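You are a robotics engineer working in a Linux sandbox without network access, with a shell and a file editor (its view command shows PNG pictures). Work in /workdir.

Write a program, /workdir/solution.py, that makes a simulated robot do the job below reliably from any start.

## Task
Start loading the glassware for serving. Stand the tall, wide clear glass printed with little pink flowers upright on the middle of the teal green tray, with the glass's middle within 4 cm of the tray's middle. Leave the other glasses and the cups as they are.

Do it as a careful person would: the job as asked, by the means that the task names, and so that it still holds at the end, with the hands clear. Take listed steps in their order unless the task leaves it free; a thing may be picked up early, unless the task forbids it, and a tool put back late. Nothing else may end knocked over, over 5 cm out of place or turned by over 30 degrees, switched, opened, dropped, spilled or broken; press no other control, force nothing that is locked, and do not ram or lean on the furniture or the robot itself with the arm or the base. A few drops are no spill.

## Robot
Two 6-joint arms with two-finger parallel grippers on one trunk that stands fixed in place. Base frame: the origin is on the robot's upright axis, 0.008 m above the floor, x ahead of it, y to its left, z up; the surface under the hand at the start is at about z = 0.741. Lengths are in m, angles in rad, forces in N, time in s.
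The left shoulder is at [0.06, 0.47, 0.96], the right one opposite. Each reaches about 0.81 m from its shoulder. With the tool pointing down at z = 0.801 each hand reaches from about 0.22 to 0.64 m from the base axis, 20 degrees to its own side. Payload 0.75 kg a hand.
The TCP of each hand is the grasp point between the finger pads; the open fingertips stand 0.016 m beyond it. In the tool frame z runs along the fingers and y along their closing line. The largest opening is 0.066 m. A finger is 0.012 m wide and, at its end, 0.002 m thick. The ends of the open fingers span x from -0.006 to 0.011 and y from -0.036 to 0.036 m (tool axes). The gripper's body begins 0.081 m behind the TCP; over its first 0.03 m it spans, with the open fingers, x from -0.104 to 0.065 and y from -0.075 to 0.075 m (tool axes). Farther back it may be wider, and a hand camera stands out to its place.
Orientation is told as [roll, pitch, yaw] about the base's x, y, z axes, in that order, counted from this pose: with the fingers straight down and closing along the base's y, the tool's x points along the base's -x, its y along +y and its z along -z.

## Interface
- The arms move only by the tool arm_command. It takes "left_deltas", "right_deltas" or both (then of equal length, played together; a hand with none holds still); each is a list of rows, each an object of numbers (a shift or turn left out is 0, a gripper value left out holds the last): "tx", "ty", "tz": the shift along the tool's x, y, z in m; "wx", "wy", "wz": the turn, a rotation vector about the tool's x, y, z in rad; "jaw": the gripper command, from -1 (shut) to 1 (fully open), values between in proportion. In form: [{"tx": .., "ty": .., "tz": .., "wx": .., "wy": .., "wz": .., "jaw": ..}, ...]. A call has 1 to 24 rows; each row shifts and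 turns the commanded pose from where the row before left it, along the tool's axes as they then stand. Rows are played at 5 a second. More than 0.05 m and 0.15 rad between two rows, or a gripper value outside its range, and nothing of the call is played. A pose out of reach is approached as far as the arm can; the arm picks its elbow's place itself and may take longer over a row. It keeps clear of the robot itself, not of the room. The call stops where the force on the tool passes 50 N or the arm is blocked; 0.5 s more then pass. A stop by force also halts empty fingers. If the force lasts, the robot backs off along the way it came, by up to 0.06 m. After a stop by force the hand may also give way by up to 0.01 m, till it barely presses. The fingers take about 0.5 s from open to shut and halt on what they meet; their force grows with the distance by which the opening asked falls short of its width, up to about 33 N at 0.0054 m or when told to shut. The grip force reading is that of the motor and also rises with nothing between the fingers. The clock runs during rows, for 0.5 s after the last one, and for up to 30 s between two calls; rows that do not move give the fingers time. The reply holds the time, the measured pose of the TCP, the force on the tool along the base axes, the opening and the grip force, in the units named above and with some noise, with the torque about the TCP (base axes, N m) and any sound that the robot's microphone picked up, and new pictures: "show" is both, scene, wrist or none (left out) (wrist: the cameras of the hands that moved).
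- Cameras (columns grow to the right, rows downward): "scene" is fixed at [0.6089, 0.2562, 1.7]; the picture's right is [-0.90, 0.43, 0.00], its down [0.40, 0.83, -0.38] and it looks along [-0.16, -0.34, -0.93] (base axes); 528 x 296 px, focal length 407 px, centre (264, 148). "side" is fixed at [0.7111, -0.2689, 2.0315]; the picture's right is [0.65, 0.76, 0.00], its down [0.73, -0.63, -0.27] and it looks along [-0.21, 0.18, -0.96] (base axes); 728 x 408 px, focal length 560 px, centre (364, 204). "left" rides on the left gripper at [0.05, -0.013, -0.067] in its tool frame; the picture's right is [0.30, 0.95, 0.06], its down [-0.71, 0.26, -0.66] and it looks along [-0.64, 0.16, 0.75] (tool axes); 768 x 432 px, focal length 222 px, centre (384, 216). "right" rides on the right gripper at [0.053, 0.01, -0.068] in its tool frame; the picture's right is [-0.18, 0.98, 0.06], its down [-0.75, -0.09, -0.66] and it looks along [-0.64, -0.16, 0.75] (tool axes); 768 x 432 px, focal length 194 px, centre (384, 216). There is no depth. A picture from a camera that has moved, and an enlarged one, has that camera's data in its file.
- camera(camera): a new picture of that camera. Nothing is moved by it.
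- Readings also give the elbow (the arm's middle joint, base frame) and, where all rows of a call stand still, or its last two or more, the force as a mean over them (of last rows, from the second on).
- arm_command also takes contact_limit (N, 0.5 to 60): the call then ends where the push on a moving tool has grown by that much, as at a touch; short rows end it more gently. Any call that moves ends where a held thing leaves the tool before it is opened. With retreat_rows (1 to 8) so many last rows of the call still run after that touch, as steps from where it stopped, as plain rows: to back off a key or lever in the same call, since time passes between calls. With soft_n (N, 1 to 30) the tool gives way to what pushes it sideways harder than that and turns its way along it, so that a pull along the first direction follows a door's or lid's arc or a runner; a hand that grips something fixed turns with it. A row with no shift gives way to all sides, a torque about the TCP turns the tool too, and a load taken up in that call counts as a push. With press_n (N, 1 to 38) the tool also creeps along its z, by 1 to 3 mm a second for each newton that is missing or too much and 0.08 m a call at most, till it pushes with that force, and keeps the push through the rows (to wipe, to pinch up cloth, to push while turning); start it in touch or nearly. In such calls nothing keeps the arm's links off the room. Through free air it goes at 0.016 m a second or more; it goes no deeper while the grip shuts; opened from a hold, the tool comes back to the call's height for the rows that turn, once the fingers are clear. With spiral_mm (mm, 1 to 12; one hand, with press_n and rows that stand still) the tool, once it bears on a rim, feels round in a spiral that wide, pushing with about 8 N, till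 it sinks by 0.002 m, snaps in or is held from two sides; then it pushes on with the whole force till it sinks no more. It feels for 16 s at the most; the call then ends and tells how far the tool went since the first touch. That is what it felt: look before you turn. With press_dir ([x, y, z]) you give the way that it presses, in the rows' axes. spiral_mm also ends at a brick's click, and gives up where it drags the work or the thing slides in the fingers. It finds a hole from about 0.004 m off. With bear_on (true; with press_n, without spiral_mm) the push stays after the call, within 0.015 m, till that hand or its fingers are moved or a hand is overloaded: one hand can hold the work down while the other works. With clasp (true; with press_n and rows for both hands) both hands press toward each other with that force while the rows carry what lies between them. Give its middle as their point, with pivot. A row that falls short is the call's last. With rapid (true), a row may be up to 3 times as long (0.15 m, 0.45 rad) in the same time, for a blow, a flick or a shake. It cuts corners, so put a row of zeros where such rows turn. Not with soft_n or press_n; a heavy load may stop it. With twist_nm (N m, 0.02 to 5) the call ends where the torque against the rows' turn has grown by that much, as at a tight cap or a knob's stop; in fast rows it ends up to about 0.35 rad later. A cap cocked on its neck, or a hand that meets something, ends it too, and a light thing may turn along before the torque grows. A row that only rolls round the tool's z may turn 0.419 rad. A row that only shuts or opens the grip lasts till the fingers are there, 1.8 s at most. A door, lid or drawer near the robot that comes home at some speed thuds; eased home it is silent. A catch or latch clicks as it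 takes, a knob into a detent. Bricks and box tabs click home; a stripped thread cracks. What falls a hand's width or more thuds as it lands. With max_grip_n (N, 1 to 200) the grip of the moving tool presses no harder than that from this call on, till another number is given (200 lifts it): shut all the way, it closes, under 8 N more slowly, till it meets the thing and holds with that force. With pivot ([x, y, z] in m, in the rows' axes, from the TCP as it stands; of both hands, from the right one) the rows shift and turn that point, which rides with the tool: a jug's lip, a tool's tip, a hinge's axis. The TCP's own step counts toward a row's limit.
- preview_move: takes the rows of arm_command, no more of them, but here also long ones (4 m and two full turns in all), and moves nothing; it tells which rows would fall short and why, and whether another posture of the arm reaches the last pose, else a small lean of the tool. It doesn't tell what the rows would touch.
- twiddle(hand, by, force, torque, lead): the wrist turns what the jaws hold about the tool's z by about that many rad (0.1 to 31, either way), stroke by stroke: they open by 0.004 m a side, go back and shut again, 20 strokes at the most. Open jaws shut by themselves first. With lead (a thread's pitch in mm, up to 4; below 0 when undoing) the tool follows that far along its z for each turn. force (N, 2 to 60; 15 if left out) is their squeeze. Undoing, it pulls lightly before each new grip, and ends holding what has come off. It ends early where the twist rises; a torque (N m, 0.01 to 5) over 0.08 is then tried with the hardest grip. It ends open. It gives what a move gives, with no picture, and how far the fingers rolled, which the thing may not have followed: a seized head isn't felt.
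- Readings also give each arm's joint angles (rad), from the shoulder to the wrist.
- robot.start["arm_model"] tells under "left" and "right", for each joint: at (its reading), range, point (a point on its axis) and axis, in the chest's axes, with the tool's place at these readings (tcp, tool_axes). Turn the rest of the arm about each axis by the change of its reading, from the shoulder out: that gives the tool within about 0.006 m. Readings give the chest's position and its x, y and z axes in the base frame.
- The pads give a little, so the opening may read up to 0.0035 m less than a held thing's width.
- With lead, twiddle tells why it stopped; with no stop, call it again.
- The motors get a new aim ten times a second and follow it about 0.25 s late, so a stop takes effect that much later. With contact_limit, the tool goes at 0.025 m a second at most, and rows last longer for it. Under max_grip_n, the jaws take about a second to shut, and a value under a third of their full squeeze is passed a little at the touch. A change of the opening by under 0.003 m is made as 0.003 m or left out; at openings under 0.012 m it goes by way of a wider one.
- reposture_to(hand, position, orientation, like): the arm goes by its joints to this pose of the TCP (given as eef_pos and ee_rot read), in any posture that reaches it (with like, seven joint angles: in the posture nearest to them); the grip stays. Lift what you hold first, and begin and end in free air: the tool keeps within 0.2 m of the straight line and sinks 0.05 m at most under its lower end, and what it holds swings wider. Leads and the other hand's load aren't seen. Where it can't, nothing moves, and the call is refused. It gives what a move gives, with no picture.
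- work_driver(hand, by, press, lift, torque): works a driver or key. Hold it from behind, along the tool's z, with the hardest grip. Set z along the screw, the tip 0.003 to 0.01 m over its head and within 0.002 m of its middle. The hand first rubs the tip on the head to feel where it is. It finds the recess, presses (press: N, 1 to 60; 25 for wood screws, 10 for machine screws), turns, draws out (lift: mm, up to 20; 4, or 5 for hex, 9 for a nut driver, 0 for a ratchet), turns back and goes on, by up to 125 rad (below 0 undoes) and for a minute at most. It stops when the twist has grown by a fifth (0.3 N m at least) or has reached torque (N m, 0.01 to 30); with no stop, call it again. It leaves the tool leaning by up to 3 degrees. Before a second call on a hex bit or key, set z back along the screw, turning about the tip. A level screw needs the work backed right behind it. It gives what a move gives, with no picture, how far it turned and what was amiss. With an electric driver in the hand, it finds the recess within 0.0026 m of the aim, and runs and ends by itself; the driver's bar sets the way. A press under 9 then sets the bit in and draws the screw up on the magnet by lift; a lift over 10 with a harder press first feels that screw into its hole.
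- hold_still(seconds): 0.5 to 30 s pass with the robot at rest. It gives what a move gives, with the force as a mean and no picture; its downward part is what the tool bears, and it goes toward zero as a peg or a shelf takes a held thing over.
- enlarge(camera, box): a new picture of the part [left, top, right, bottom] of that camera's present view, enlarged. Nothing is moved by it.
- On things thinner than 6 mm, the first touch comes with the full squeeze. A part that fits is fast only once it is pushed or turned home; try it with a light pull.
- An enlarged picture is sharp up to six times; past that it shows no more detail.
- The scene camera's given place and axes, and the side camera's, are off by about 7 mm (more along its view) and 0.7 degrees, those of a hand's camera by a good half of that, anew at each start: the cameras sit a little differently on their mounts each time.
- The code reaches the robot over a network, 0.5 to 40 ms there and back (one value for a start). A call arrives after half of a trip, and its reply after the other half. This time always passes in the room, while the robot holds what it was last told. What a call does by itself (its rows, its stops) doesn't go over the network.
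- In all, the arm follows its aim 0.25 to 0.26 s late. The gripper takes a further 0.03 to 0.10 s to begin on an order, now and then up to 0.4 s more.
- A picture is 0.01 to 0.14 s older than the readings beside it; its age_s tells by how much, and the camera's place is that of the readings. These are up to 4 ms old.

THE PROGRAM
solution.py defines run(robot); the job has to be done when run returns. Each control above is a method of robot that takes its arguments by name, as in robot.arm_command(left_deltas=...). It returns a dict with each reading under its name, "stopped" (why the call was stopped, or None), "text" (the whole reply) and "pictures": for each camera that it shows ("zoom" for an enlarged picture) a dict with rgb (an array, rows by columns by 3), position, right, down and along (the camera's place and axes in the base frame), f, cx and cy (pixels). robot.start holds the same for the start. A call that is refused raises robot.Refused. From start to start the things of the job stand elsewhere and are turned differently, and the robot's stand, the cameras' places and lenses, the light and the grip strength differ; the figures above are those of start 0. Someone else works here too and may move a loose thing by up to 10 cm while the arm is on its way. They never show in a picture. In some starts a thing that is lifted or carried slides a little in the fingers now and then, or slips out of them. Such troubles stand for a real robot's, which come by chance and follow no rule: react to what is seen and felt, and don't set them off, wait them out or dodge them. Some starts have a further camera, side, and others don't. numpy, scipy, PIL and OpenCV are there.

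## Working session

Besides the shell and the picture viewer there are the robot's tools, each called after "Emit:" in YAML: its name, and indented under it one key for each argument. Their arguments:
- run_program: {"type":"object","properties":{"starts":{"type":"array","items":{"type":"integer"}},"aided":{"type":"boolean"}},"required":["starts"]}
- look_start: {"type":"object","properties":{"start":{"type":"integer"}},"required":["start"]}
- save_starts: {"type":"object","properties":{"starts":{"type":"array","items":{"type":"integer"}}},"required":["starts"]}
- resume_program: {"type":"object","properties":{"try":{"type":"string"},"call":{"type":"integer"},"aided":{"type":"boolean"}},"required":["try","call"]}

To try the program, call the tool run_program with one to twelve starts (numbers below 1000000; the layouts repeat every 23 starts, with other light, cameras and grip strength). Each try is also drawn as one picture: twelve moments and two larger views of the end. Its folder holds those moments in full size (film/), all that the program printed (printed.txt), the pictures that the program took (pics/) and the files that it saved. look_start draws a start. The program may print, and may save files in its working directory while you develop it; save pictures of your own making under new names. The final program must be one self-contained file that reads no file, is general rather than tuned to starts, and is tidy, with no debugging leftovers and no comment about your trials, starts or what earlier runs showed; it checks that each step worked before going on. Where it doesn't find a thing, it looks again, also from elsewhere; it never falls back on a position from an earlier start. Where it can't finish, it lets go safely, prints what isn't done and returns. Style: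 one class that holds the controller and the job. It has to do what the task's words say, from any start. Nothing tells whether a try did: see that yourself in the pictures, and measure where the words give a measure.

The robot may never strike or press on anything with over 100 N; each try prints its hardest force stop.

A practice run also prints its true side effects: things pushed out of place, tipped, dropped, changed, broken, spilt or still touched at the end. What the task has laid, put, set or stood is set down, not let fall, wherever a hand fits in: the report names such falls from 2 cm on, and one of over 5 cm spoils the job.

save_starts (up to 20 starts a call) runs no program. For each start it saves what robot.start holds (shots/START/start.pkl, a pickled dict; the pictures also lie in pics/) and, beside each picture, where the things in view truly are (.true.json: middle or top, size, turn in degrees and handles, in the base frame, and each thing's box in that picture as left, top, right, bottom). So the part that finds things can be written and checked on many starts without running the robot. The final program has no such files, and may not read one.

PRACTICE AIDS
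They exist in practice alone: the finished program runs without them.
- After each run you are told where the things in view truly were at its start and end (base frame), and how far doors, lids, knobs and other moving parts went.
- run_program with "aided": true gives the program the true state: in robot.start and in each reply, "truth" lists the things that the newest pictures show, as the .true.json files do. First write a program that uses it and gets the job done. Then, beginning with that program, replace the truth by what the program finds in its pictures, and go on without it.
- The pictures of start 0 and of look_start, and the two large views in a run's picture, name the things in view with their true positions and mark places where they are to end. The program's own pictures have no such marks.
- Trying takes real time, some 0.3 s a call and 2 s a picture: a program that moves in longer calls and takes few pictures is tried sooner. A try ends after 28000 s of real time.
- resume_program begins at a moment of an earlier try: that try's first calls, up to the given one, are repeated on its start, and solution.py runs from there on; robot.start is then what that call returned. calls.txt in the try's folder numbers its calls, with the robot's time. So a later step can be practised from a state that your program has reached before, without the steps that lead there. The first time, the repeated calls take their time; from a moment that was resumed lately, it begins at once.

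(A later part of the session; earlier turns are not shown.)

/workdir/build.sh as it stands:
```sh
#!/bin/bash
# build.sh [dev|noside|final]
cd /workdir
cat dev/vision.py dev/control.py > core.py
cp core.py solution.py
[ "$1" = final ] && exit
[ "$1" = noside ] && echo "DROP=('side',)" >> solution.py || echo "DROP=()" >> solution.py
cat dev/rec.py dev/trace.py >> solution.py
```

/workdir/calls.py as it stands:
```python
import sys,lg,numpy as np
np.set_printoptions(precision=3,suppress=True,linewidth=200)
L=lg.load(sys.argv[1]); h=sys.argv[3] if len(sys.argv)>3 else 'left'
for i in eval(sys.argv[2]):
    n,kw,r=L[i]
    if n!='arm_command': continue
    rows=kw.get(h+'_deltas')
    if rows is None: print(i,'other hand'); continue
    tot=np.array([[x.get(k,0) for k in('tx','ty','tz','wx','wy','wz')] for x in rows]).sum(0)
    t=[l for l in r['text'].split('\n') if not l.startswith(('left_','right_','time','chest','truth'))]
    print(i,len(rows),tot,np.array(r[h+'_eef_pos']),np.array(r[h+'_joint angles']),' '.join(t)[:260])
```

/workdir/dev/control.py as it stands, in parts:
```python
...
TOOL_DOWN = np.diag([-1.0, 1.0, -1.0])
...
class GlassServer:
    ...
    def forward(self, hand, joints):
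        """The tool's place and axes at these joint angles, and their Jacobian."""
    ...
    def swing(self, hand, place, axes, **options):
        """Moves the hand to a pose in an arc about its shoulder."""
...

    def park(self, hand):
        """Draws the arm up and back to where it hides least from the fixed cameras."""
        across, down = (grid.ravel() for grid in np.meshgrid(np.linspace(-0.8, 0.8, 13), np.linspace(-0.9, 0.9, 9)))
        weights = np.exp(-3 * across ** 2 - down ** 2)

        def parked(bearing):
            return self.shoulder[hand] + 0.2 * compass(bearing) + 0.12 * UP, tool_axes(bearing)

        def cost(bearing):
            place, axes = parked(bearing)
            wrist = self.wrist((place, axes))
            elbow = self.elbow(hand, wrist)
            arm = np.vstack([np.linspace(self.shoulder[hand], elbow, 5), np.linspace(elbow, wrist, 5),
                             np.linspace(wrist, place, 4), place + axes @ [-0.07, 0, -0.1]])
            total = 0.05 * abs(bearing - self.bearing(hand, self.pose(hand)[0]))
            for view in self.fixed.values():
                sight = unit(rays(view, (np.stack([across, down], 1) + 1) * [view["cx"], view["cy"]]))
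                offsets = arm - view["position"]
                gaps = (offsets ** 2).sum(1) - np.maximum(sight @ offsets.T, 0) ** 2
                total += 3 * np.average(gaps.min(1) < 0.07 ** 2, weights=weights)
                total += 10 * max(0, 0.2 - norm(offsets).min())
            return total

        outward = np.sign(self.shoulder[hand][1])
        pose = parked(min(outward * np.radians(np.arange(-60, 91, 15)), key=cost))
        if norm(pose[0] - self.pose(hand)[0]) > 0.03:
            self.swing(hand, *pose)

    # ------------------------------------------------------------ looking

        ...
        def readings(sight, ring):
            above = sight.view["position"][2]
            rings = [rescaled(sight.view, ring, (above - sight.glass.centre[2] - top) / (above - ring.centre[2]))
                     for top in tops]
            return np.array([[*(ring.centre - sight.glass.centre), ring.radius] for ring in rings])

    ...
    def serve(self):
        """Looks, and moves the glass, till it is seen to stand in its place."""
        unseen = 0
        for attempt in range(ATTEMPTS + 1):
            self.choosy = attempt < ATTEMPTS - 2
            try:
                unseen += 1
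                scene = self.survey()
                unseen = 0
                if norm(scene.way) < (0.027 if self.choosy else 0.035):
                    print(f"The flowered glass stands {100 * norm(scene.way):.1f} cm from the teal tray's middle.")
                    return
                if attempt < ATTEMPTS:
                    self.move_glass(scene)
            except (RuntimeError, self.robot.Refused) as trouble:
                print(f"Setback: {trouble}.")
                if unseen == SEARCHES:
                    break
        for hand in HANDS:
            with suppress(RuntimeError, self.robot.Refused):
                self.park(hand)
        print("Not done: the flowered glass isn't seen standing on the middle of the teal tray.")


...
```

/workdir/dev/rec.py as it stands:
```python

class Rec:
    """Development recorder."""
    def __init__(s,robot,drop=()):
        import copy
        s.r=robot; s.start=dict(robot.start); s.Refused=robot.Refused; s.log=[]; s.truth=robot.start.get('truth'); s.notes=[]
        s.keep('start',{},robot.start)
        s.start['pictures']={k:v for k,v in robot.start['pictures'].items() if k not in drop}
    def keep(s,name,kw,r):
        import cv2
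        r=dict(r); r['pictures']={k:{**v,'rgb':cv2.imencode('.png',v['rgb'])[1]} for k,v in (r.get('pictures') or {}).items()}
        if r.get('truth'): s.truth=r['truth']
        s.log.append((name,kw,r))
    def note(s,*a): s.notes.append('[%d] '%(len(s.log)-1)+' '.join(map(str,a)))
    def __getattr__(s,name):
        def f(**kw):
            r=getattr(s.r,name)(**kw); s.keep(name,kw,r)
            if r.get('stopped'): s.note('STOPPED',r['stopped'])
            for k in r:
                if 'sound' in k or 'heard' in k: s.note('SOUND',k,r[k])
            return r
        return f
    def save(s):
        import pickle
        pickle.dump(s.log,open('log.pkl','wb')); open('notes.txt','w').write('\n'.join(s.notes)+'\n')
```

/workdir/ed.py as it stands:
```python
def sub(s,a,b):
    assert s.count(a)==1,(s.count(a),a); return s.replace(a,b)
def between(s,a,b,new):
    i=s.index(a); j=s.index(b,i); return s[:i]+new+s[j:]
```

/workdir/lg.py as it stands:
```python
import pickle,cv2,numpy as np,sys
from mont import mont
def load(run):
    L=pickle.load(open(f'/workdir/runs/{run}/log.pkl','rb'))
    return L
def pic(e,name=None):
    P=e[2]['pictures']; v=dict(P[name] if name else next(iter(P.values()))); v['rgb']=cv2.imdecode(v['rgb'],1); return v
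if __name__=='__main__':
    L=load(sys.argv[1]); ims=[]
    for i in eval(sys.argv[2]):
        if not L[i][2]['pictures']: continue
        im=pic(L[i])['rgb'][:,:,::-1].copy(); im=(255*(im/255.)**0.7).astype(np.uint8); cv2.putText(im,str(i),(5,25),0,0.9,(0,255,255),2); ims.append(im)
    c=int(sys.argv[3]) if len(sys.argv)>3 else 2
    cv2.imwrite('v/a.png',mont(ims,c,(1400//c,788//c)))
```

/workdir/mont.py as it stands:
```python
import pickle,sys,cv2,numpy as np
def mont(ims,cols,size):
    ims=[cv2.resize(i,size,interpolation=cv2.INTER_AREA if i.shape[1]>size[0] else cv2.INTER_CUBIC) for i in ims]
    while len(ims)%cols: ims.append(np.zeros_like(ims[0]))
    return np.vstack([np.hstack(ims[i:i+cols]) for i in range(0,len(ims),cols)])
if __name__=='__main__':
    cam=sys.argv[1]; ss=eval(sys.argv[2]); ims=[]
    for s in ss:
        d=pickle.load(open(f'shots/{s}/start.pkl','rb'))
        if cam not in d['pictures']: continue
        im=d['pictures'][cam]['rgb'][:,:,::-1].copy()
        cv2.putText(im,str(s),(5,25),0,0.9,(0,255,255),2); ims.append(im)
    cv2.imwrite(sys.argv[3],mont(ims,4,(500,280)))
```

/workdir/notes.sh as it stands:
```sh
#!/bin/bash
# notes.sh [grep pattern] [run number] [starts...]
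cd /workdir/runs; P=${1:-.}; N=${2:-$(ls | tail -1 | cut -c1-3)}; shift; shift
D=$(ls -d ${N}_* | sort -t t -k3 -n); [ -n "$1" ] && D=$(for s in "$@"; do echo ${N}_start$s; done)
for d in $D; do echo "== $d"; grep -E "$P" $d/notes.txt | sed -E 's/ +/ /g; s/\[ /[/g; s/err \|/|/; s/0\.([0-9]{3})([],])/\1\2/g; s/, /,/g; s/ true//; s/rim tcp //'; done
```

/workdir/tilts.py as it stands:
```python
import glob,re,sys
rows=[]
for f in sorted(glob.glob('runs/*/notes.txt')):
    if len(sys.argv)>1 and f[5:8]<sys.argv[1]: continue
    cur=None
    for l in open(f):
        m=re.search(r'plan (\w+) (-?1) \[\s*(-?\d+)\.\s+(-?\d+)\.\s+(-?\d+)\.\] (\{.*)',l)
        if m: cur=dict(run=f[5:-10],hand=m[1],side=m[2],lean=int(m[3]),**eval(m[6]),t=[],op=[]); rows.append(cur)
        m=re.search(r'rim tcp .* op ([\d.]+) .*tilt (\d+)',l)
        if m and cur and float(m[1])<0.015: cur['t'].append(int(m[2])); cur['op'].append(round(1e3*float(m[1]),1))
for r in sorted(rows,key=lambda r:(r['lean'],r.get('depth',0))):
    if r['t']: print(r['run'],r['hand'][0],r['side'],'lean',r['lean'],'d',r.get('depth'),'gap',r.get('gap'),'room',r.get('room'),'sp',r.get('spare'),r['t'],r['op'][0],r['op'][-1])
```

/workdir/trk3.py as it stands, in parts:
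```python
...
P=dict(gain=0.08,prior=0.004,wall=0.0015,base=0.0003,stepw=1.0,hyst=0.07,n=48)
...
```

```bash
cd /workdir && ./notes.sh "plan|op 0.00|WIDE|RAISED|done|STOP" 019 67 90 23 | cut -c1-150; python3 tilts.py 019
```

```text
== 019_start67
[6] plan left -1 [20. -29. 13.] {'depth': 30,'gap': 16,'room': 12,'eye': 38,'spare': 0}
[21] [434 -56 764] op 0.0054 c [-2 -39 -7] d [-1 -1 2] n [0 4] cov 0.46 err [6 3 -2] | [0.41,-093,714] tilt 0
[25] [427 -43 771] op 0.0041 c [-5 -38 -8] d [-3 1 -1] n [3 0] cov 0.45 | [403,-079,0.72] tilt 4
[26] STOPPED stopped in row 3 (left hand): the force on the tool passed its limit at 50 N (the readings are from after the stop); the commanded pose i
[28] [432 -52 806] op 0.0041 c [-6 -39 -8] d [-4 1 -1] n [1 1] cov 0.4 | [409,-088,755] tilt 3
[30] [492 6 798] op 0.0041 c [-4 -39 -7] d [-1 1 0] n [7 -3] cov 0.38 | [0.47,-0.03,747] tilt 6
[32] [507 -1 813] op 0.0041 c [-5 -38 -9] d [-3 1 -2] n [0 2] cov 0.38 | [487,-039,763] tilt 2
[34] [556 67 798] op 0.0041 c [-5 -39 -7] d [-3 0 0] n [4 0] cov 0.46 | [539,0.03,748] tilt 4
[36] [564 67 806] op 0.0041 c [-5 -39 -8] d [-3 0 -1] n [0 0] cov 0.42 | [548,0.03,757] tilt 3
[38] [613 127 799] op 0.0037 c [-4 -39 -8] d [-2 1 0] n [3 2] cov 0.44 | [0.6,087,751] tilt 2
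[40] carry done [613 127 799] 59.0 (array([187,176,35]),'stalled')
[48] set_down done [619 124 766] 66.8 (array([195,172,3]),'stalled')
[51] let_go done [593 143 884] 74.1 
== 019_start90
[16] plan left -1 [20. -28. 13.] {'depth': 30,'gap': 12,'room': 14,'eye': 38,'spare': 0}
[32] [436 -52 765] op 0.0039 c [-2 -35 -11] d [-1 2 -4] n [-1 2] cov 0.42 | [414,-091,715] tilt 1
[36] [431 -47 799] op 0.0039 c [-2 -35 -11] d [0 0 0] n [1 0] cov 0.42 | [408,-086,749] tilt 2
[38] [433 -50 808] op 0.0039 c [-3 -35 -11] d [0 0 0] n [0 2] cov 0.44 | [0.41,-0.09,759] tilt 2
[40] [496 9 805] op 0.0039 c [-3 -35 -13] d [-1 0 -2] n [-2 2] cov 0.44 | [477,-032,755] tilt 2
[42] [556 66 810] op 0.0039 c [-2 -34 -12] d [0 1 -1] n [3 0] cov 0.42 | [538,025,761] tilt 4
[44] [618 127 799] op 0.0039 c [-2 -34 -14] d [0 1 -3] n [-3 2] cov 0.39 | [606,085,751] tilt 2
[46] carry done [618 127 799] 65.6 (array([198,174,36]),'')
[55] set_down done [623 124 767] 74.9 (array([206,170,3]),'')
[58] let_go done [595 145 891] 81.5 
== 019_start23
[7] plan left -1 [25. -29. 26.] {'depth': 36,'gap': 13,'room': 15,'eye': 29,'spare': -25}
[20] [417 -60 861] op 0.0062 c [-3 -40 -14] d [0 2 0] n [1 4] cov 0.48 err [6 6 0] | [389,-098,809] tilt 0
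[24] [412 -55 898] op 0.0065 c [2 -40 -12] d [5 0 1] n [-1 2] cov 0.38 | [388,-089,842] tilt 5
[26] [414 -63 916] op 0.0046 c [-3 -39 -18] d [0 1 -4] n [5 4] cov 0.29 | [415,-062,814] tilt 8
[26] WIDE tcp [414 -63 916] op 0.0046 c [3 -41 -14] d [5 -1 0] n [-2 8] cov 0.31 | [415,-062,814] tilt 8
[27] STOPPED stopped in row 1 (left hand): the held thing left the tool; the commanded pose is now the measured one
[27] carry RAISED the left arm was stopped in row 1 (left hand): the held thing left the tool; the commanded pose is now the measured one
[27] set_down done [415 -61 917] 46.6 (array([-3,-5,57]),'')
[30] let_go done [388 -28 1023] 52.6 
[35] plan left -1 [25. -45. 42.] {'depth': 36,'gap': 23,'room': 27,'eye': 29,'spare': -25}
[48] [450 -26 862] op 0.0054 c [-3 -41 -14] d [0 1 0] n [1 4] cov 0.41 err [6 2 2] | [414,-054,809] tilt 0
[52] [447 -22 898] op 0.0054 c [-3 -41 -15] d [0 0 0] n [2 3] cov 0.45 | [411,-049,845] tilt 1
[54] [449 -26 909] op 0.0054 c [-3 -41 -15] d [-1 0 -1] n [-1 6] cov 0.47 | [414,-054,856] tilt 1
[56] [514 29 912] op 0.0054 c [-3 -40 -15] d [0 1 -1] n [2 5] cov 0.44 | [484,-005,861] tilt 2
[58] [577 80 906] op 0.0054 c [-3 -40 -15] d [-1 1 0] n [1 4] cov 0.4 | [556,039,855] tilt 2
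[60] [640 129 904] op 0.0051 c [-1 -41 -14] d [1 1 0] n [-3 5] cov 0.45 | [634,084,852] tilt 3
[62] carry done [640 129 904] 89.8 (array([225,140,40]),'')
[71] set_down done [642 126 867] 98.6 (array([228,135,4]),'')
[74] let_go done [600 147 987] 104.4 
019_start67 l -1 lean 20 d 30 gap 16 room 12 sp 0 [0, 4, 3, 6, 2, 4, 3, 2] 5.4 3.7
019_start90 l -1 lean 20 d 30 gap 12 room 14 sp 0 [1, 2, 2, 2, 4, 2] 3.9 3.9
019_start23 l -1 lean 25 d 36 gap 13 room 15 sp -25 [0, 5, 8] 6.2 4.6
019_start23 l -1 lean 25 d 36 gap 23 room 27 sp -25 [0, 1, 1, 2, 2, 3] 5.4 5.1
019_start28 l 1 lean 25 d 36 gap 16 room 40 sp -21 [4, 3, 3, 4, 2, 1, 5] 3.6 2.7
019_start87 l 1 lean 30 d 24 gap 12 room 16 sp -13 [1, 1, 1, 1, 2, 1] 4.8 4.8
019_start64 l 1 lean 35 d 24 gap 13 room 8 sp -11 [5, 3, 6, 6, 1, 2, 3] 3.3 2.3
```

```bash
cd /workdir && ./build.sh noside && python3 -c "import solution"
```

```text
(no output)
```

Emit:
run_program:
  starts: [26,27,33,36,45,49,50,40]
  aided: true

```text
start 26: the program ran to its end; ended at 61 s after 44 calls; force stops 0; side effects: none; picture: runs/020_start26/film.png
truly, at the start (base frame, m): floral glass middle [0.378, 0.175, 0.704], turned 71.0 degrees; tray green top [0.43, 0.449, 0.65], turned 131.0 degrees; dimpled glass middle [0.215, 0.494, 0.683], turned 147.0 degrees; dimpled glass middle [0.278, 0.562, 0.683], turned 72.0 degrees; short glass middle [0.229, 0.354, 0.686], turned 100.0 degrees; short glass middle [0.167, 0.419, 0.686], turned 143.0 degrees; tray middle [0.43, 0.449, 0.656], turned 131.0 degrees; dimpled glass middle [0.363, 0.634, 0.683], turned 100.0 degrees; short glass middle [0.284, 0.271, 0.686], turned 147.0 degrees; dimpled glass middle [0.213, 0.628, 0.683], turned 147.0 degrees; dimpled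 glass middle [0.282, 0.696, 0.683], turned 147.0 degrees; plain highball glass middle [0.301, 0.201, 0.707], turned 22.0 degrees; teaspoon middle [0.149, 0.742, 0.653], turned -139.0 degrees; slim glass middle [0.417, 0.105, 0.709], turned 37.0 degrees; sponge middle [0.271, 0.804, 0.661]; tray middle [0.597, 0.261, 0.656], turned 131.0 degrees
truly, at the end (base frame, m): floral glass middle [0.429, 0.451, 0.707], turned 71.0 degrees; tray green top [0.43, 0.449, 0.65], turned 131.0 degrees; short glass middle [0.229, 0.354, 0.686], turned 100.0 degrees; plain highball glass middle [0.301, 0.201, 0.707], turned 22.0 degrees; short glass middle [0.167, 0.419, 0.686], turned 143.0 degrees; short glass middle [0.284, 0.271, 0.686], turned 147.0 degrees
The flowered glass stands 1.2 cm from the teal tray's middle.

start 27: the program ran to its end; ended at 63 s after 44 calls; force stops 0; side effects: none; picture: runs/020_start27/film.png
truly, at the start (base frame, m): floral glass middle [0.402, -0.059, 0.708], turned 41.0 degrees; tray green top [0.587, 0.127, 0.652], turned 95.0 degrees; dimpled glass middle [0.441, 0.292, 0.687], turned 111.0 degrees; dimpled glass middle [0.553, 0.316, 0.687], turned 18.0 degrees; dimpled glass middle [0.413, 0.372, 0.687], turned 111.0 degrees; short glass middle [0.333, 0.259, 0.69], turned 130.0 degrees; short glass middle [0.37, 0.169, 0.69], turned 112.0 degrees; slim glass middle [0.404, -0.135, 0.713], turned -14.0 degrees; faceted glass middle [0.366, -0.21, 0.704], turned 84.0 degrees; dimpled glass middle [0.518, 0.401, 0.687], turned 111.0 degrees; short glass middle [0.329, 0.35, 0.69], turned 111.0 degrees; plastic cup middle [0.366, -0.293, 0.693], turned -108.0 degrees; dimpled glass middle [0.649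, 0.319, 0.687], turned 80.0 degrees; dimpled glass middle [0.438, 0.463, 0.687], turned 61.0 degrees; mint plastic cup middle [0.478, -0.278, 0.693], turned -104.0 degrees; dimpled glass middle [0.352, 0.442, 0.687], turned 86.0 degrees
truly, at the end (base frame, m): floral glass middle [0.596, 0.11, 0.712], turned 45.0 degrees; tray green top [0.587, 0.127, 0.652], turned 95.0 degrees; short glass middle [0.329, 0.35, 0.69], turned 111.0 degrees; plastic cup middle [0.366, -0.293, 0.693], turned -108.0 degrees; dimpled glass middle [0.352, 0.442, 0.687], turned 86.0 degrees; short glass middle [0.333, 0.259, 0.69], turned 130.0 degrees; faceted glass middle [0.366, -0.21, 0.704], turned 84.0 degrees; dimpled glass middle [0.413, 0.372, 0.687], turned 111.0 degrees
The flowered glass stands 0.9 cm from the teal tray's middle.

start 33: the program ran to its end; ended at 64 s after 44 calls; force stops 0; side effects: none; picture: runs/020_start33/film.png
truly, at the start (base frame, m): floral glass middle [0.387, 0.183, 0.715], turned 73.0 degrees; tray green top [0.427, 0.454, 0.658], turned 132.0 degrees; slim glass middle [0.418, 0.109, 0.721], turned 42.0 degrees; plain highball glass middle [0.299, 0.202, 0.719], turned 23.0 degrees; faceted glass middle [0.486, 0.08, 0.711], turned 98.0 degrees; short glass middle [0.28, 0.274, 0.696], turned 148.0 degrees; plastic cup middle [0.531, -0.007, 0.699], turned -66.0 degrees; tray middle [0.427, 0.454, 0.664], turned 132.0 degrees; dimpled glass middle [0.269, 0.57, 0.693], turned 73.0 degrees; short glass middle [0.231, 0.337, 0.696], turned 138.0 degrees; dimpled glass middle [0.206, 0.499, 0.693], turned 148.0 degrees; mint plastic cup middle [0.589, 0.056, 0.699], turned -67.0 degrees; short glass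 middle [0.15, 0.428, 0.696], turned 148.0 degrees; dimpled glass middle [0.366, 0.678, 0.693], turned 80.0 degrees; dimpled glass middle [0.201, 0.636, 0.693], turned 148.0 degrees; plastic cup middle [0.625, -0.025, 0.699], turned -27.0 degrees
truly, at the end (base frame, m): floral glass middle [0.435, 0.447, 0.719], turned 68.0 degrees; tray green top [0.427, 0.454, 0.658], turned 132.0 degrees; dimpled glass middle [0.269, 0.57, 0.693], turned 73.0 degrees; dimpled glass middle [0.206, 0.499, 0.693], turned 148.0 degrees; dimpled glass middle [0.201, 0.636, 0.693], turned 148.0 degrees; dimpled glass middle [0.133, 0.547, 0.693], turned 148.0 degrees; dimpled glass middle [0.271, 0.707, 0.693], turned 148.0 degrees; short glass middle [0.15, 0.428, 0.696], turned 148.0 degrees; dimpled glass middle [0.366, 0.678, 0.693], turned 80.0 degrees
The flowered glass stands 0.9 cm from the teal tray's middle.

start 36: the program ran to its end; ended at 62 s after 44 calls; force stops 0; side effects: none; picture: runs/020_start36/film.png
truly, at the start (base frame, m): floral glass middle [0.366, 0.203, 0.743], turned 75.0 degrees; tray green top [0.398, 0.48, 0.687], turned 134.0 degrees; short glass middle [0.254, 0.291, 0.724], turned 150.0 degrees; short glass middle [0.226, 0.357, 0.724], turned 150.0 degrees; plain highball glass middle [0.276, 0.219, 0.746], turned 25.0 degrees; short glass middle [0.13, 0.42, 0.724], turned 138.0 degrees; tray middle [0.398, 0.48, 0.693], turned 134.0 degrees; dimpled glass middle [0.172, 0.518, 0.721], turned 150.0 degrees; slim glass middle [0.421, 0.148, 0.748], turned 25.0 degrees; dimpled glass middle [0.233, 0.593, 0.721], turned 75.0 degrees; dimpled glass middle [0.096, 0.565, 0.721], turned 150.0 degrees; faceted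 glass middle [0.47, 0.101, 0.739], turned 100.0 degrees; tray middle [0.579, 0.298, 0.693], turned 134.0 degrees; dimpled glass middle [0.163, 0.657, 0.721], turned 150.0 degrees; dimpled glass middle [0.327, 0.712, 0.721], turned 110.0 degrees; dimpled glass middle [0.001, 0.582, 0.721], turned 125.0 degrees
truly, at the end (base frame, m): floral glass middle [0.405, 0.485, 0.746], turned 71.0 degrees; tray green top [0.398, 0.48, 0.687], turned 134.0 degrees; dimpled glass middle [0.163, 0.657, 0.721], turned 150.0 degrees; dimpled glass middle [0.233, 0.593, 0.721], turned 75.0 degrees; dimpled glass middle [0.231, 0.732, 0.721], turned 150.0 degrees; dimpled glass middle [0.057, 0.654, 0.721], turned 100.0 degrees; dimpled glass middle [0.096, 0.565, 0.721], turned 150.0 degrees; dimpled glass middle [0.172, 0.518, 0.721], turned 150.0 degrees; dimpled glass middle [0.327, 0.712, 0.721], turned 110.0 degrees; dimpled glass middle [0.001, 0.582, 0.721], turned 125.0 degrees; teaspoon middle [0.09, 0.772, 0.69], turned -136.0 degrees; short glass middle [0.13, 0.42, 0.724], turned 138.0 degrees
The flowered glass stands 0.8 cm from the teal tray's middle.

start 45: the program ran to its end; ended at 116 s after 76 calls; force stops 0; side effects: none; picture: runs/020_start45/film.png
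truly, at the start (base frame, m): floral glass middle [0.406, -0.069, 0.716], turned 32.0 degrees; tray green top [0.61, 0.12, 0.66], turned 92.0 degrees; short glass middle [0.375, 0.137, 0.697], turned 93.0 degrees; short glass middle [0.377, 0.244, 0.697], turned 135.0 degrees; dimpled glass middle [0.467, 0.287, 0.694], turned 109.0 degrees; short glass middle [0.382, 0.067, 0.697], turned 109.0 degrees; plain highball glass middle [0.353, -0.001, 0.72], turned -16.0 degrees; dimpled glass middle [0.56, 0.303, 0.694], turned 34.0 degrees; slim glass middle [0.414, -0.147, 0.721], turned -16.0 degrees; dimpled glass middle [0.441, 0.37, 0.694], turned 109.0 degrees; tray middle [0.61, 0.12, 0.666], turned 92.0 degrees; short glass middle [0.355, 0.351, 0.697], turned 109.0 degrees; faceted glass middle [0.42, -0.212, 0.712], turned 59.0 degrees; dimpled glass middle [0.549, 0.396, 0.694], turned 109.0 degrees; dimpled glass middle [0.683, 0.308, 0.694], turned 57.0 degrees; plastic cup middle [0.411, -0.294, 0.704], turned -106.0 degrees
truly, at the end (base frame, m): floral glass middle [0.606, 0.112, 0.72], turned 24.0 degrees; tray green top [0.61, 0.12, 0.66], turned 92.0 degrees; short glass middle [0.355, 0.351, 0.697], turned 109.0 degrees; dimpled glass middle [0.381, 0.444, 0.694], turned 84.0 degrees; short glass middle [0.377, 0.244, 0.697], turned 135.0 degrees; dimpled glass middle [0.441, 0.37, 0.694], turned 109.0 degrees
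Setback: the glass has slid toward the fingertips and needs a new grip.
The flowered glass stands 1.0 cm from the teal tray's middle.

start 49: the program ran to its end; ended at 59 s after 44 calls; force stops 0; side effects: none; picture: runs/020_start49/film.png
truly, at the start (base frame, m): floral glass middle [0.378, 0.175, 0.704], turned 71.0 degrees; tray green top [0.43, 0.449, 0.65], turned 131.0 degrees; dimpled glass middle [0.278, 0.562, 0.683], turned 72.0 degrees; dimpled glass middle [0.215, 0.494, 0.683], turned 147.0 degrees; short glass middle [0.229, 0.354, 0.686], turned 100.0 degrees; short glass middle [0.167, 0.419, 0.686], turned 143.0 degrees; dimpled glass middle [0.363, 0.634, 0.683], turned 100.0 degrees; tray middle [0.43, 0.449, 0.656], turned 131.0 degrees; dimpled glass middle [0.213, 0.628, 0.683], turned 147.0 degrees; dimpled glass middle [0.145, 0.542, 0.683], turned 147.0 degrees; short glass middle [0.284, 0.271, 0.686], turned 147.0 degrees; dimpled glass middle [0.282, 0.696, 0.683], turned 147.0 degrees; short glass middle [0.09, 0.474, 0.686], turned 147.0 degrees; dimpled glass middle [0.112, 0.63, 0.683], turned 97.0 degrees; plain highball glass middle [0.301, 0.201, 0.707], turned 22.0 degrees; teaspoon middle [0.149, 0.742, 0.653], turned -139.0 degrees
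truly, at the end (base frame, m): floral glass middle [0.437, 0.444, 0.707], turned 66.0 degrees; tray green top [0.43, 0.449, 0.65], turned 131.0 degrees; short glass middle [0.229, 0.354, 0.686], turned 100.0 degrees; short glass middle [0.167, 0.419, 0.686], turned 143.0 degrees; short glass middle [0.284, 0.271, 0.686], turned 147.0 degrees; dimpled glass middle [0.215, 0.494, 0.683], turned 147.0 degrees; plain highball glass middle [0.301, 0.201, 0.707], turned 22.0 degrees; short glass middle [0.09, 0.474, 0.686], turned 147.0 degrees; dimpled glass middle [0.145, 0.542, 0.683], turned 147.0 degrees
The flowered glass stands 1.2 cm from the teal tray's middle.

start 50: the program ran to its end; ended at 61 s after 45 calls; force stops 0; side effects: none; picture: runs/020_start50/film.png
truly, at the start (base frame, m): floral glass middle [0.402, -0.059, 0.708], turned 41.0 degrees; tray green top [0.587, 0.127, 0.652], turned 95.0 degrees; dimpled glass middle [0.441, 0.292, 0.687], turned 111.0 degrees; short glass middle [0.333, 0.259, 0.69], turned 130.0 degrees; slim glass middle [0.404, -0.135, 0.713], turned -14.0 degrees; dimpled glass middle [0.413, 0.372, 0.687], turned 111.0 degrees; short glass middle [0.37, 0.169, 0.69], turned 112.0 degrees; faceted glass middle [0.366, -0.21, 0.704], turned 84.0 degrees; short glass middle [0.329, 0.35, 0.69], turned 111.0 degrees; mint plastic cup middle [0.478, -0.278, 0.693], turned -104.0 degrees; dimpled glass middle [0.553, 0.316, 0.687], turned 18.0 degrees; plastic cup middle [0.366, -0.293, 0.693], turned -108.0 degrees; dimpled glass middle [0.518, 0.401, 0.687], turned 111.0 degrees; dimpled glass middle [0.352, 0.442, 0.687], turned 86.0 degrees; pale grey plastic cup middle [0.543, -0.308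, 0.693], turned 96.0 degrees; dimpled glass middle [0.438, 0.463, 0.687], turned 61.0 degrees
truly, at the end (base frame, m): floral glass middle [0.578, 0.121, 0.712], turned 51.0 degrees; tray green top [0.587, 0.127, 0.652], turned 95.0 degrees; short glass middle [0.329, 0.35, 0.69], turned 111.0 degrees; dimpled glass middle [0.352, 0.442, 0.687], turned 86.0 degrees; short glass middle [0.333, 0.259, 0.69], turned 130.0 degrees; plastic cup middle [0.366, -0.293, 0.693], turned -108.0 degrees; faceted glass middle [0.366, -0.21, 0.704], turned 84.0 degrees; dimpled glass middle [0.413, 0.372, 0.687], turned 111.0 degrees
The flowered glass stands 0.1 cm from the teal tray's middle.

start 40: the program ran to its end; ended at 13 s after 5 calls; force stops 0; side effects: none; picture: runs/020_start40/film.png
truly, at the start (base frame, m): floral glass middle [0.336, 0.858, 0.827], turned 121.0 degrees; tray green top [0.131, 1.093, 0.765], turned -180.0 degrees; plain highball glass middle [0.26, 0.797, 0.832], turned 72.0 degrees
truly, at the end (base frame, m): floral glass middle [0.336, 0.858, 0.827], turned 121.0 degrees; tray green top [0.131, 1.093, 0.765], turned -180.0 degrees
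Setback: the right arm was stopped in row 17 (right hand): the arm was blocked; the commanded pose is now the measured one.
Setback: the right hand didn't get where it was sent.
Setback: the right hand didn't get where it was sent.
Not done: the flowered glass isn't seen standing on the middle of the teal tray.
```

View /workdir/runs/020_start40/film.png

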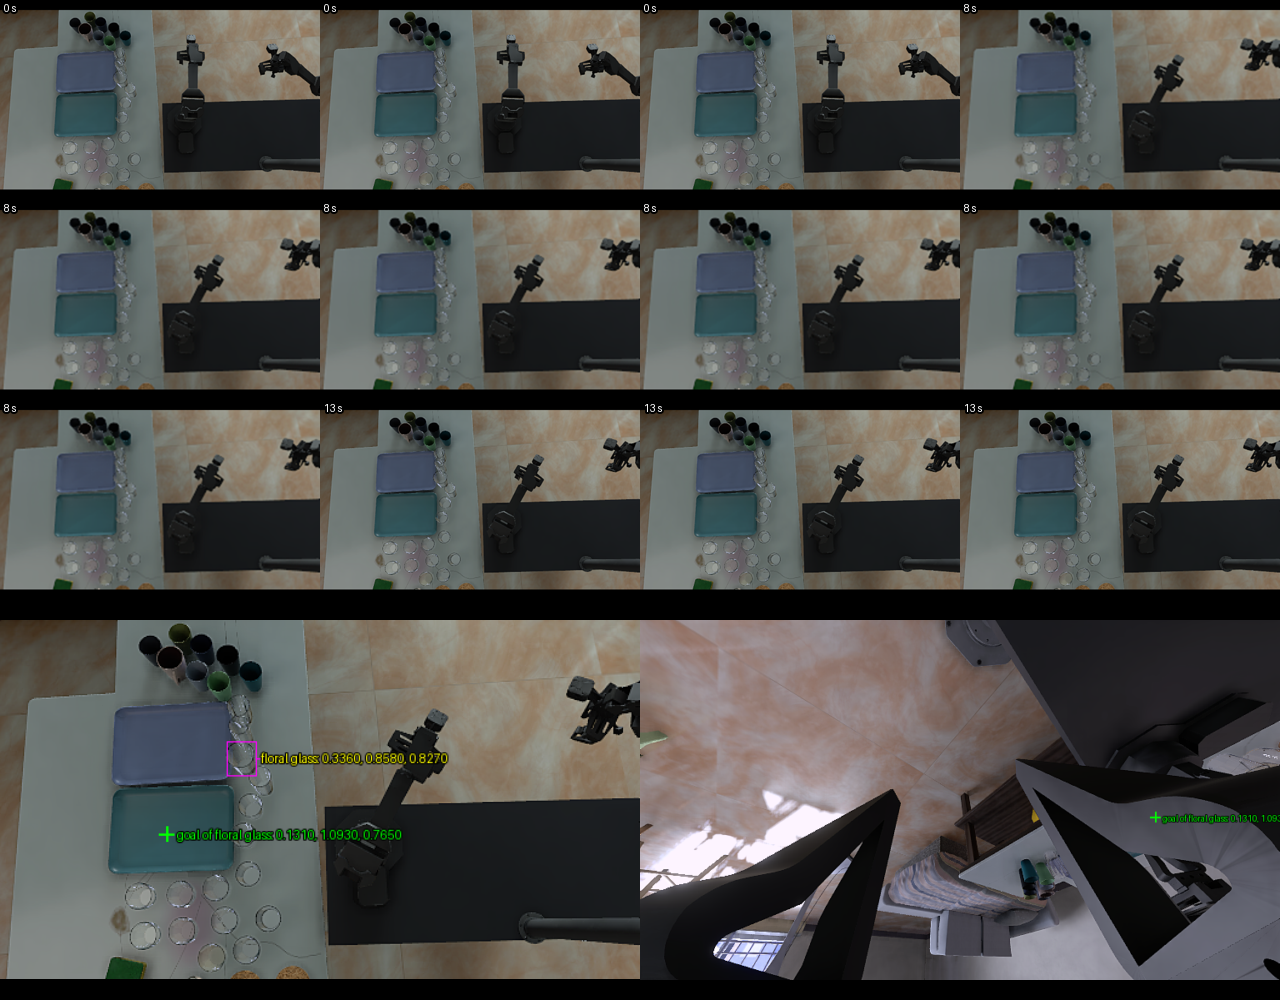

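```bash
cd /workdir && python3 calls.py 020_start40 "range(1,6)" right; python3 calls.py 020_start40 "range(1,3)" left; python3 - <<'E'
import lg,numpy as np
L=lg.load('020_start40'); print(L[0][2]['text'][:900]); 
for k,v in L[0][2]['pictures'].items(): print(k,np.round(v['position'],3),np.round(v['along'],2))
print(L[0][2]['arm_model']['right'])
E
```

```text
1 other hand
2 17 [ 0.246 -0.203 -0.063 -0.061 -0.028 -1.046] [ 0.3   -0.044  1.153] [1.052 0.749 0.    0.038 0.01  2.21  0.087] right joints allow a turn about the tool's z of: [0.0, 0.0] stops so far: 1 stopped in row 17 (right hand): the arm was blocked; the commanded pose is now the measured one
3 10 [ 0.297 -0.018  0.045  0.017  0.145 -0.077] [ 0.301 -0.043  1.152] [1.052 0.749 0.    0.045 0.01  2.206 0.087] right hand out of reach, approached as far as the arm can: row 1 (row 1: joint 3, 5 at its end (1 is at the shoulder); short by 0.014 m and 0.017 rad) right joints allow a turn about the tool's z of: [0.0, 0.0] stops so far: 1
4 16 [ 0.001 -0.007 -0.007  0.011 -0.     0.005] [ 0.303 -0.039  1.144] [1.052 0.696 0.    0.188 0.01  2.133 0.087] right hand out of reach, approached as far as the arm can: row 1 (row 1: the arm is stretched; short by 0.04 m and 0.017 rad) right joints allow a turn about the tool's z of: [2.967, -3.142] stops so far: 1
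5 10 [ 0.296 -0.016  0.028  0.012  0.06   0.01 ] [ 0.29  -0.045  1.167] [1.073 0.71  0.    0.059 0.003 2.201 0.162] right joints allow a turn about the tool's z of: [0.0, 0.0] stops so far: 2 stopped in row 10 (right hand): the arm was blocked; the commanded pose is now the measured one
1 12 [ 0.124 -0.102 -0.072 -0.004 -0.009  0.526] [0.233 0.372 1.079] [ 0.529 -0.527  0.     1.998 -0.012  1.672  0.003] left joints allow a turn about the tool's z of: [2.967, -2.967]
2 other hand
time: 0.0
left_eef_pos: [0.3715, 0.4428, 1.0084]
left_ee_rot: [0.0, 0.007, -0.002]
left_ft_force: [-0.7, 0.1, 0.0]
left_ft_torque: [0.03, 0.03, 0.02]
left_opening: 0.0659
left_gripper_force: 0.1
left_joint angles: [0.087, -0.131, 0.0, 1.894, 0.0, 1.388, 0.084]
left_elbow: [0.0801, 0.468, 1.2652]
right_eef_pos: [0.2891, 0.0166, 1.0361]
right_ee_rot: [-0.005, 0.003, 0.002]
right_ft_force: [0.0, 0.5, 0.6]
right_ft_torque: [-0.35, 0.14, -0.03]
right_opening: 0.0659
right_gripper_force: 0.0
right_joint angles: [1.129, 0.899, 0.0, 0.201, 0.002, 2.049, 1.127]
right_elbow: [0.176, -0.2239, 1.0999]
chest position: [-0.0002, -0.0001, 0.9599]
chest axes: [[1.0, 0.0, 0.0], [0.0, 1.0, 0.0], [0.0, 0.0, 1.0]]
scene [-0.166  0.607  2.338] [ 0.24 -0.01 -0.97]
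right [0.239 0.029 1.108] [ 0.55 -0.12 -0.82]
left [0.325 0.428 1.08 ] [ 0.61  0.18 -0.77]
side [0.466 0.785 2.001] [-0.24  0.13 -0.96]
{'at': [1.1301, 0.89972, 0.0, 0.20089, 0.00227, 2.04814, 1.12801], 'range': [[-3.05433, 3.05433], [-1.81514, 1.22173], [0.0, 0.0], [0.03491, 3.10669], [-3.05433, 3.05433], [-1.8326, 2.19911], [-3.05433, 3.05433]], 'point': [[0.06, -0.47, -0.0481], [0.06, -0.47, 0.0], [0.06, -0.47, 0.0], [0.176, -0.224, 0.1399], [0.2521, -0.0628, 0.2305], [0.2901, 0.0179, 0.2758], [0.2896, 0.0173, 0.1711]], 'axis': [[0.0, 0.0, 1.0], [-0.9044, 0.4266, 0.0], [0.0, 0.0, 0.0], [-0.9044, 0.4266, 0.0], [0.3803, 0.8063, 0.4531], [-0.9049, 0.4257, 0.0021], [-0.0049, -0.0056, -1.0]], 'slides': [False, False, False, False, False, False, False], 'tcp': [0.2892, 0.0167, 0.0761], 'tool_axes': [[-1.0, -0.0022, 0.0041], [-0.0023, 1.0, -0.0056], [-0.0041, -0.0056, -1.0]]}
```

```bash
cd /workdir && python3 - <<'E'
import pickle,glob,numpy as np
R=[]
for s in range(60):
    d=pickle.load(open(f'shots/{s}/start.pkl','rb'))
    for h in('left','right'):
        q=d[h+'_joint angles']; R.append((q[3],s,h,q,d[h+'_eef_pos']))
for r in sorted(R)[:14]: print(r[1:])
Q=np.array([r[3] for r in R]); print(Q.min(0),Q.max(0)); P=np.array([r[4] for r in R]); print(P.min(0),P.max(0))
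E
grep -n "def park" -A32 dev/control.py | tail -8; grep -n "self.park" dev/control.py
```

```text
(40, 'right', [1.129, 0.899, 0.0, 0.201, 0.002, 2.049, 1.127], [0.2891, 0.0166, 1.0361])
(17, 'right', [1.147, 0.827, 0.0, 0.55, 0.002, 1.784, 1.143], [0.2873, 0.0332, 0.9777])
(15, 'right', [1.159, 0.869, 0.0, 0.808, 0.002, 1.48, 1.157], [0.2848, 0.0458, 0.8765])
(33, 'right', [1.155, 0.843, 0.0, 0.831, 0.0, 1.485, 1.154], [0.2853, 0.041, 0.8845])
(56, 'right', [1.15, 0.824, 0.0, 0.89, 0.0, 1.445, 1.148], [0.2859, 0.0359, 0.8774])
(38, 'right', [1.143, 0.777, 0.0, 0.894, 0.002, 1.487, 1.141], [0.2876, 0.0288, 0.9022])
(10, 'right', [1.127, 0.695, 0.0, 0.974, 0.0, 1.491, 1.126], [0.2888, 0.0112, 0.9235])
(12, 'left', [0.946, 0.489, 0.0, 1.037, 0.0, 1.634, 0.944], [0.3465, 0.073, 1.0109])
(52, 'right', [1.058, 0.316, 0.0, 1.087, 0.0, 1.751, 1.054], [0.2779, -0.0841, 1.077])
(43, 'right', [0.918, 0.356, 0.0, 1.117, 0.002, 1.682, 0.915], [0.337, -0.1076, 1.0502])
(53, 'right', [0.946, 0.478, 0.0, 1.119, -0.002, 1.56, 0.944], [0.3458, -0.0749, 0.9918])
(51, 'right', [1.066, 0.361, 0.0, 1.124, 0.0, 1.67, 1.065], [0.2813, -0.069, 1.0459])
(32, 'right', [1.065, 0.349, 0.0, 1.131, -0.002, 1.674, 1.061], [0.281, -0.0723, 1.049])
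(25, 'right', [1.068, 0.363, 0.0, 1.182, 0.0, 1.607, 1.068], [0.2821, -0.0674, 1.0267])
[-0.63  -0.37   0.     0.201 -0.003  0.948 -0.63 ] [1.159 0.899 0.    2.327 0.003 2.049 1.157]
[ 0.2684 -0.6832  0.8688] [0.4984 0.4898 1.077 ]
293-    def find_eye(self, hand, view):
294-        view = turned(view, self.pose(hand)[1].T, self.in_tool(hand, view["position"]))
295-        return true_eye(view, self.readings[hand + "_opening"])
296-
297-    def look(self, camera):
298-        view = self.robot.camera(camera=camera)["pictures"][camera]
299-        view = {**view, "name": camera, "cast": colour_cast(view["rgb"]), "slack": FIXED_SLACK}
300-        if camera in HANDS:
347:            self.park(other)
392:            self.park(hand)
520:        self.park(*set(HANDS) - {plan.hand})
744:                self.park(hand)
```

```bash
cd /workdir && grep -c bend_elbow dev/control.py; python3 - <<'E'
from ed import *
s=open('dev/control.py').read()
if 'bend_elbow' not in s:
    s=sub(s,'''    def park(self, hand):
        """Draws the arm up and back to where it hides least from the fixed cameras."""
''','''    def bend_elbow(self, hand):
        """Under rows a straight elbow may fold the wrong way, so such an arm is first bent by its joints."""
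        joints = np.array(self.readings[hand + "_joint angles"])
        if joints[3] < 0.4:
            joints += (0.8 - joints[3]) * np.array([0, -0.55, 0, 1, 0, -0.45, 0])
            place, axes, _ = self.forward(hand, joints)
            self.readings = self.robot.reposture_to(
                hand=hand, position=place.tolist(), like=joints.tolist(),
                orientation=Rotation.from_matrix(axes @ TOOL_DOWN).as_euler("xyz").tolist())
            self.lead[hand] = np.zeros(7)

    def park(self, hand):
        """Draws the arm up and back to where it hides least from the fixed cameras; the job can go on without that."""
''')
    s=sub(s,'''            self.swing(hand, *pose)

''','''            try:
                self.bend_elbow(hand)
                self.swing(hand, *pose)
            except (RuntimeError, self.robot.Refused) as trouble:
                print(f"The {hand} arm isn't drawn back: {trouble}.")

''')
    s=sub(s,'''            with suppress(RuntimeError, self.robot.Refused):
                self.park(hand)
''','''            self.park(hand)
''')
    open('dev/control.py','w').write(s)
E
./build.sh noside && python3 -c "import solution"
```

```text
0
```

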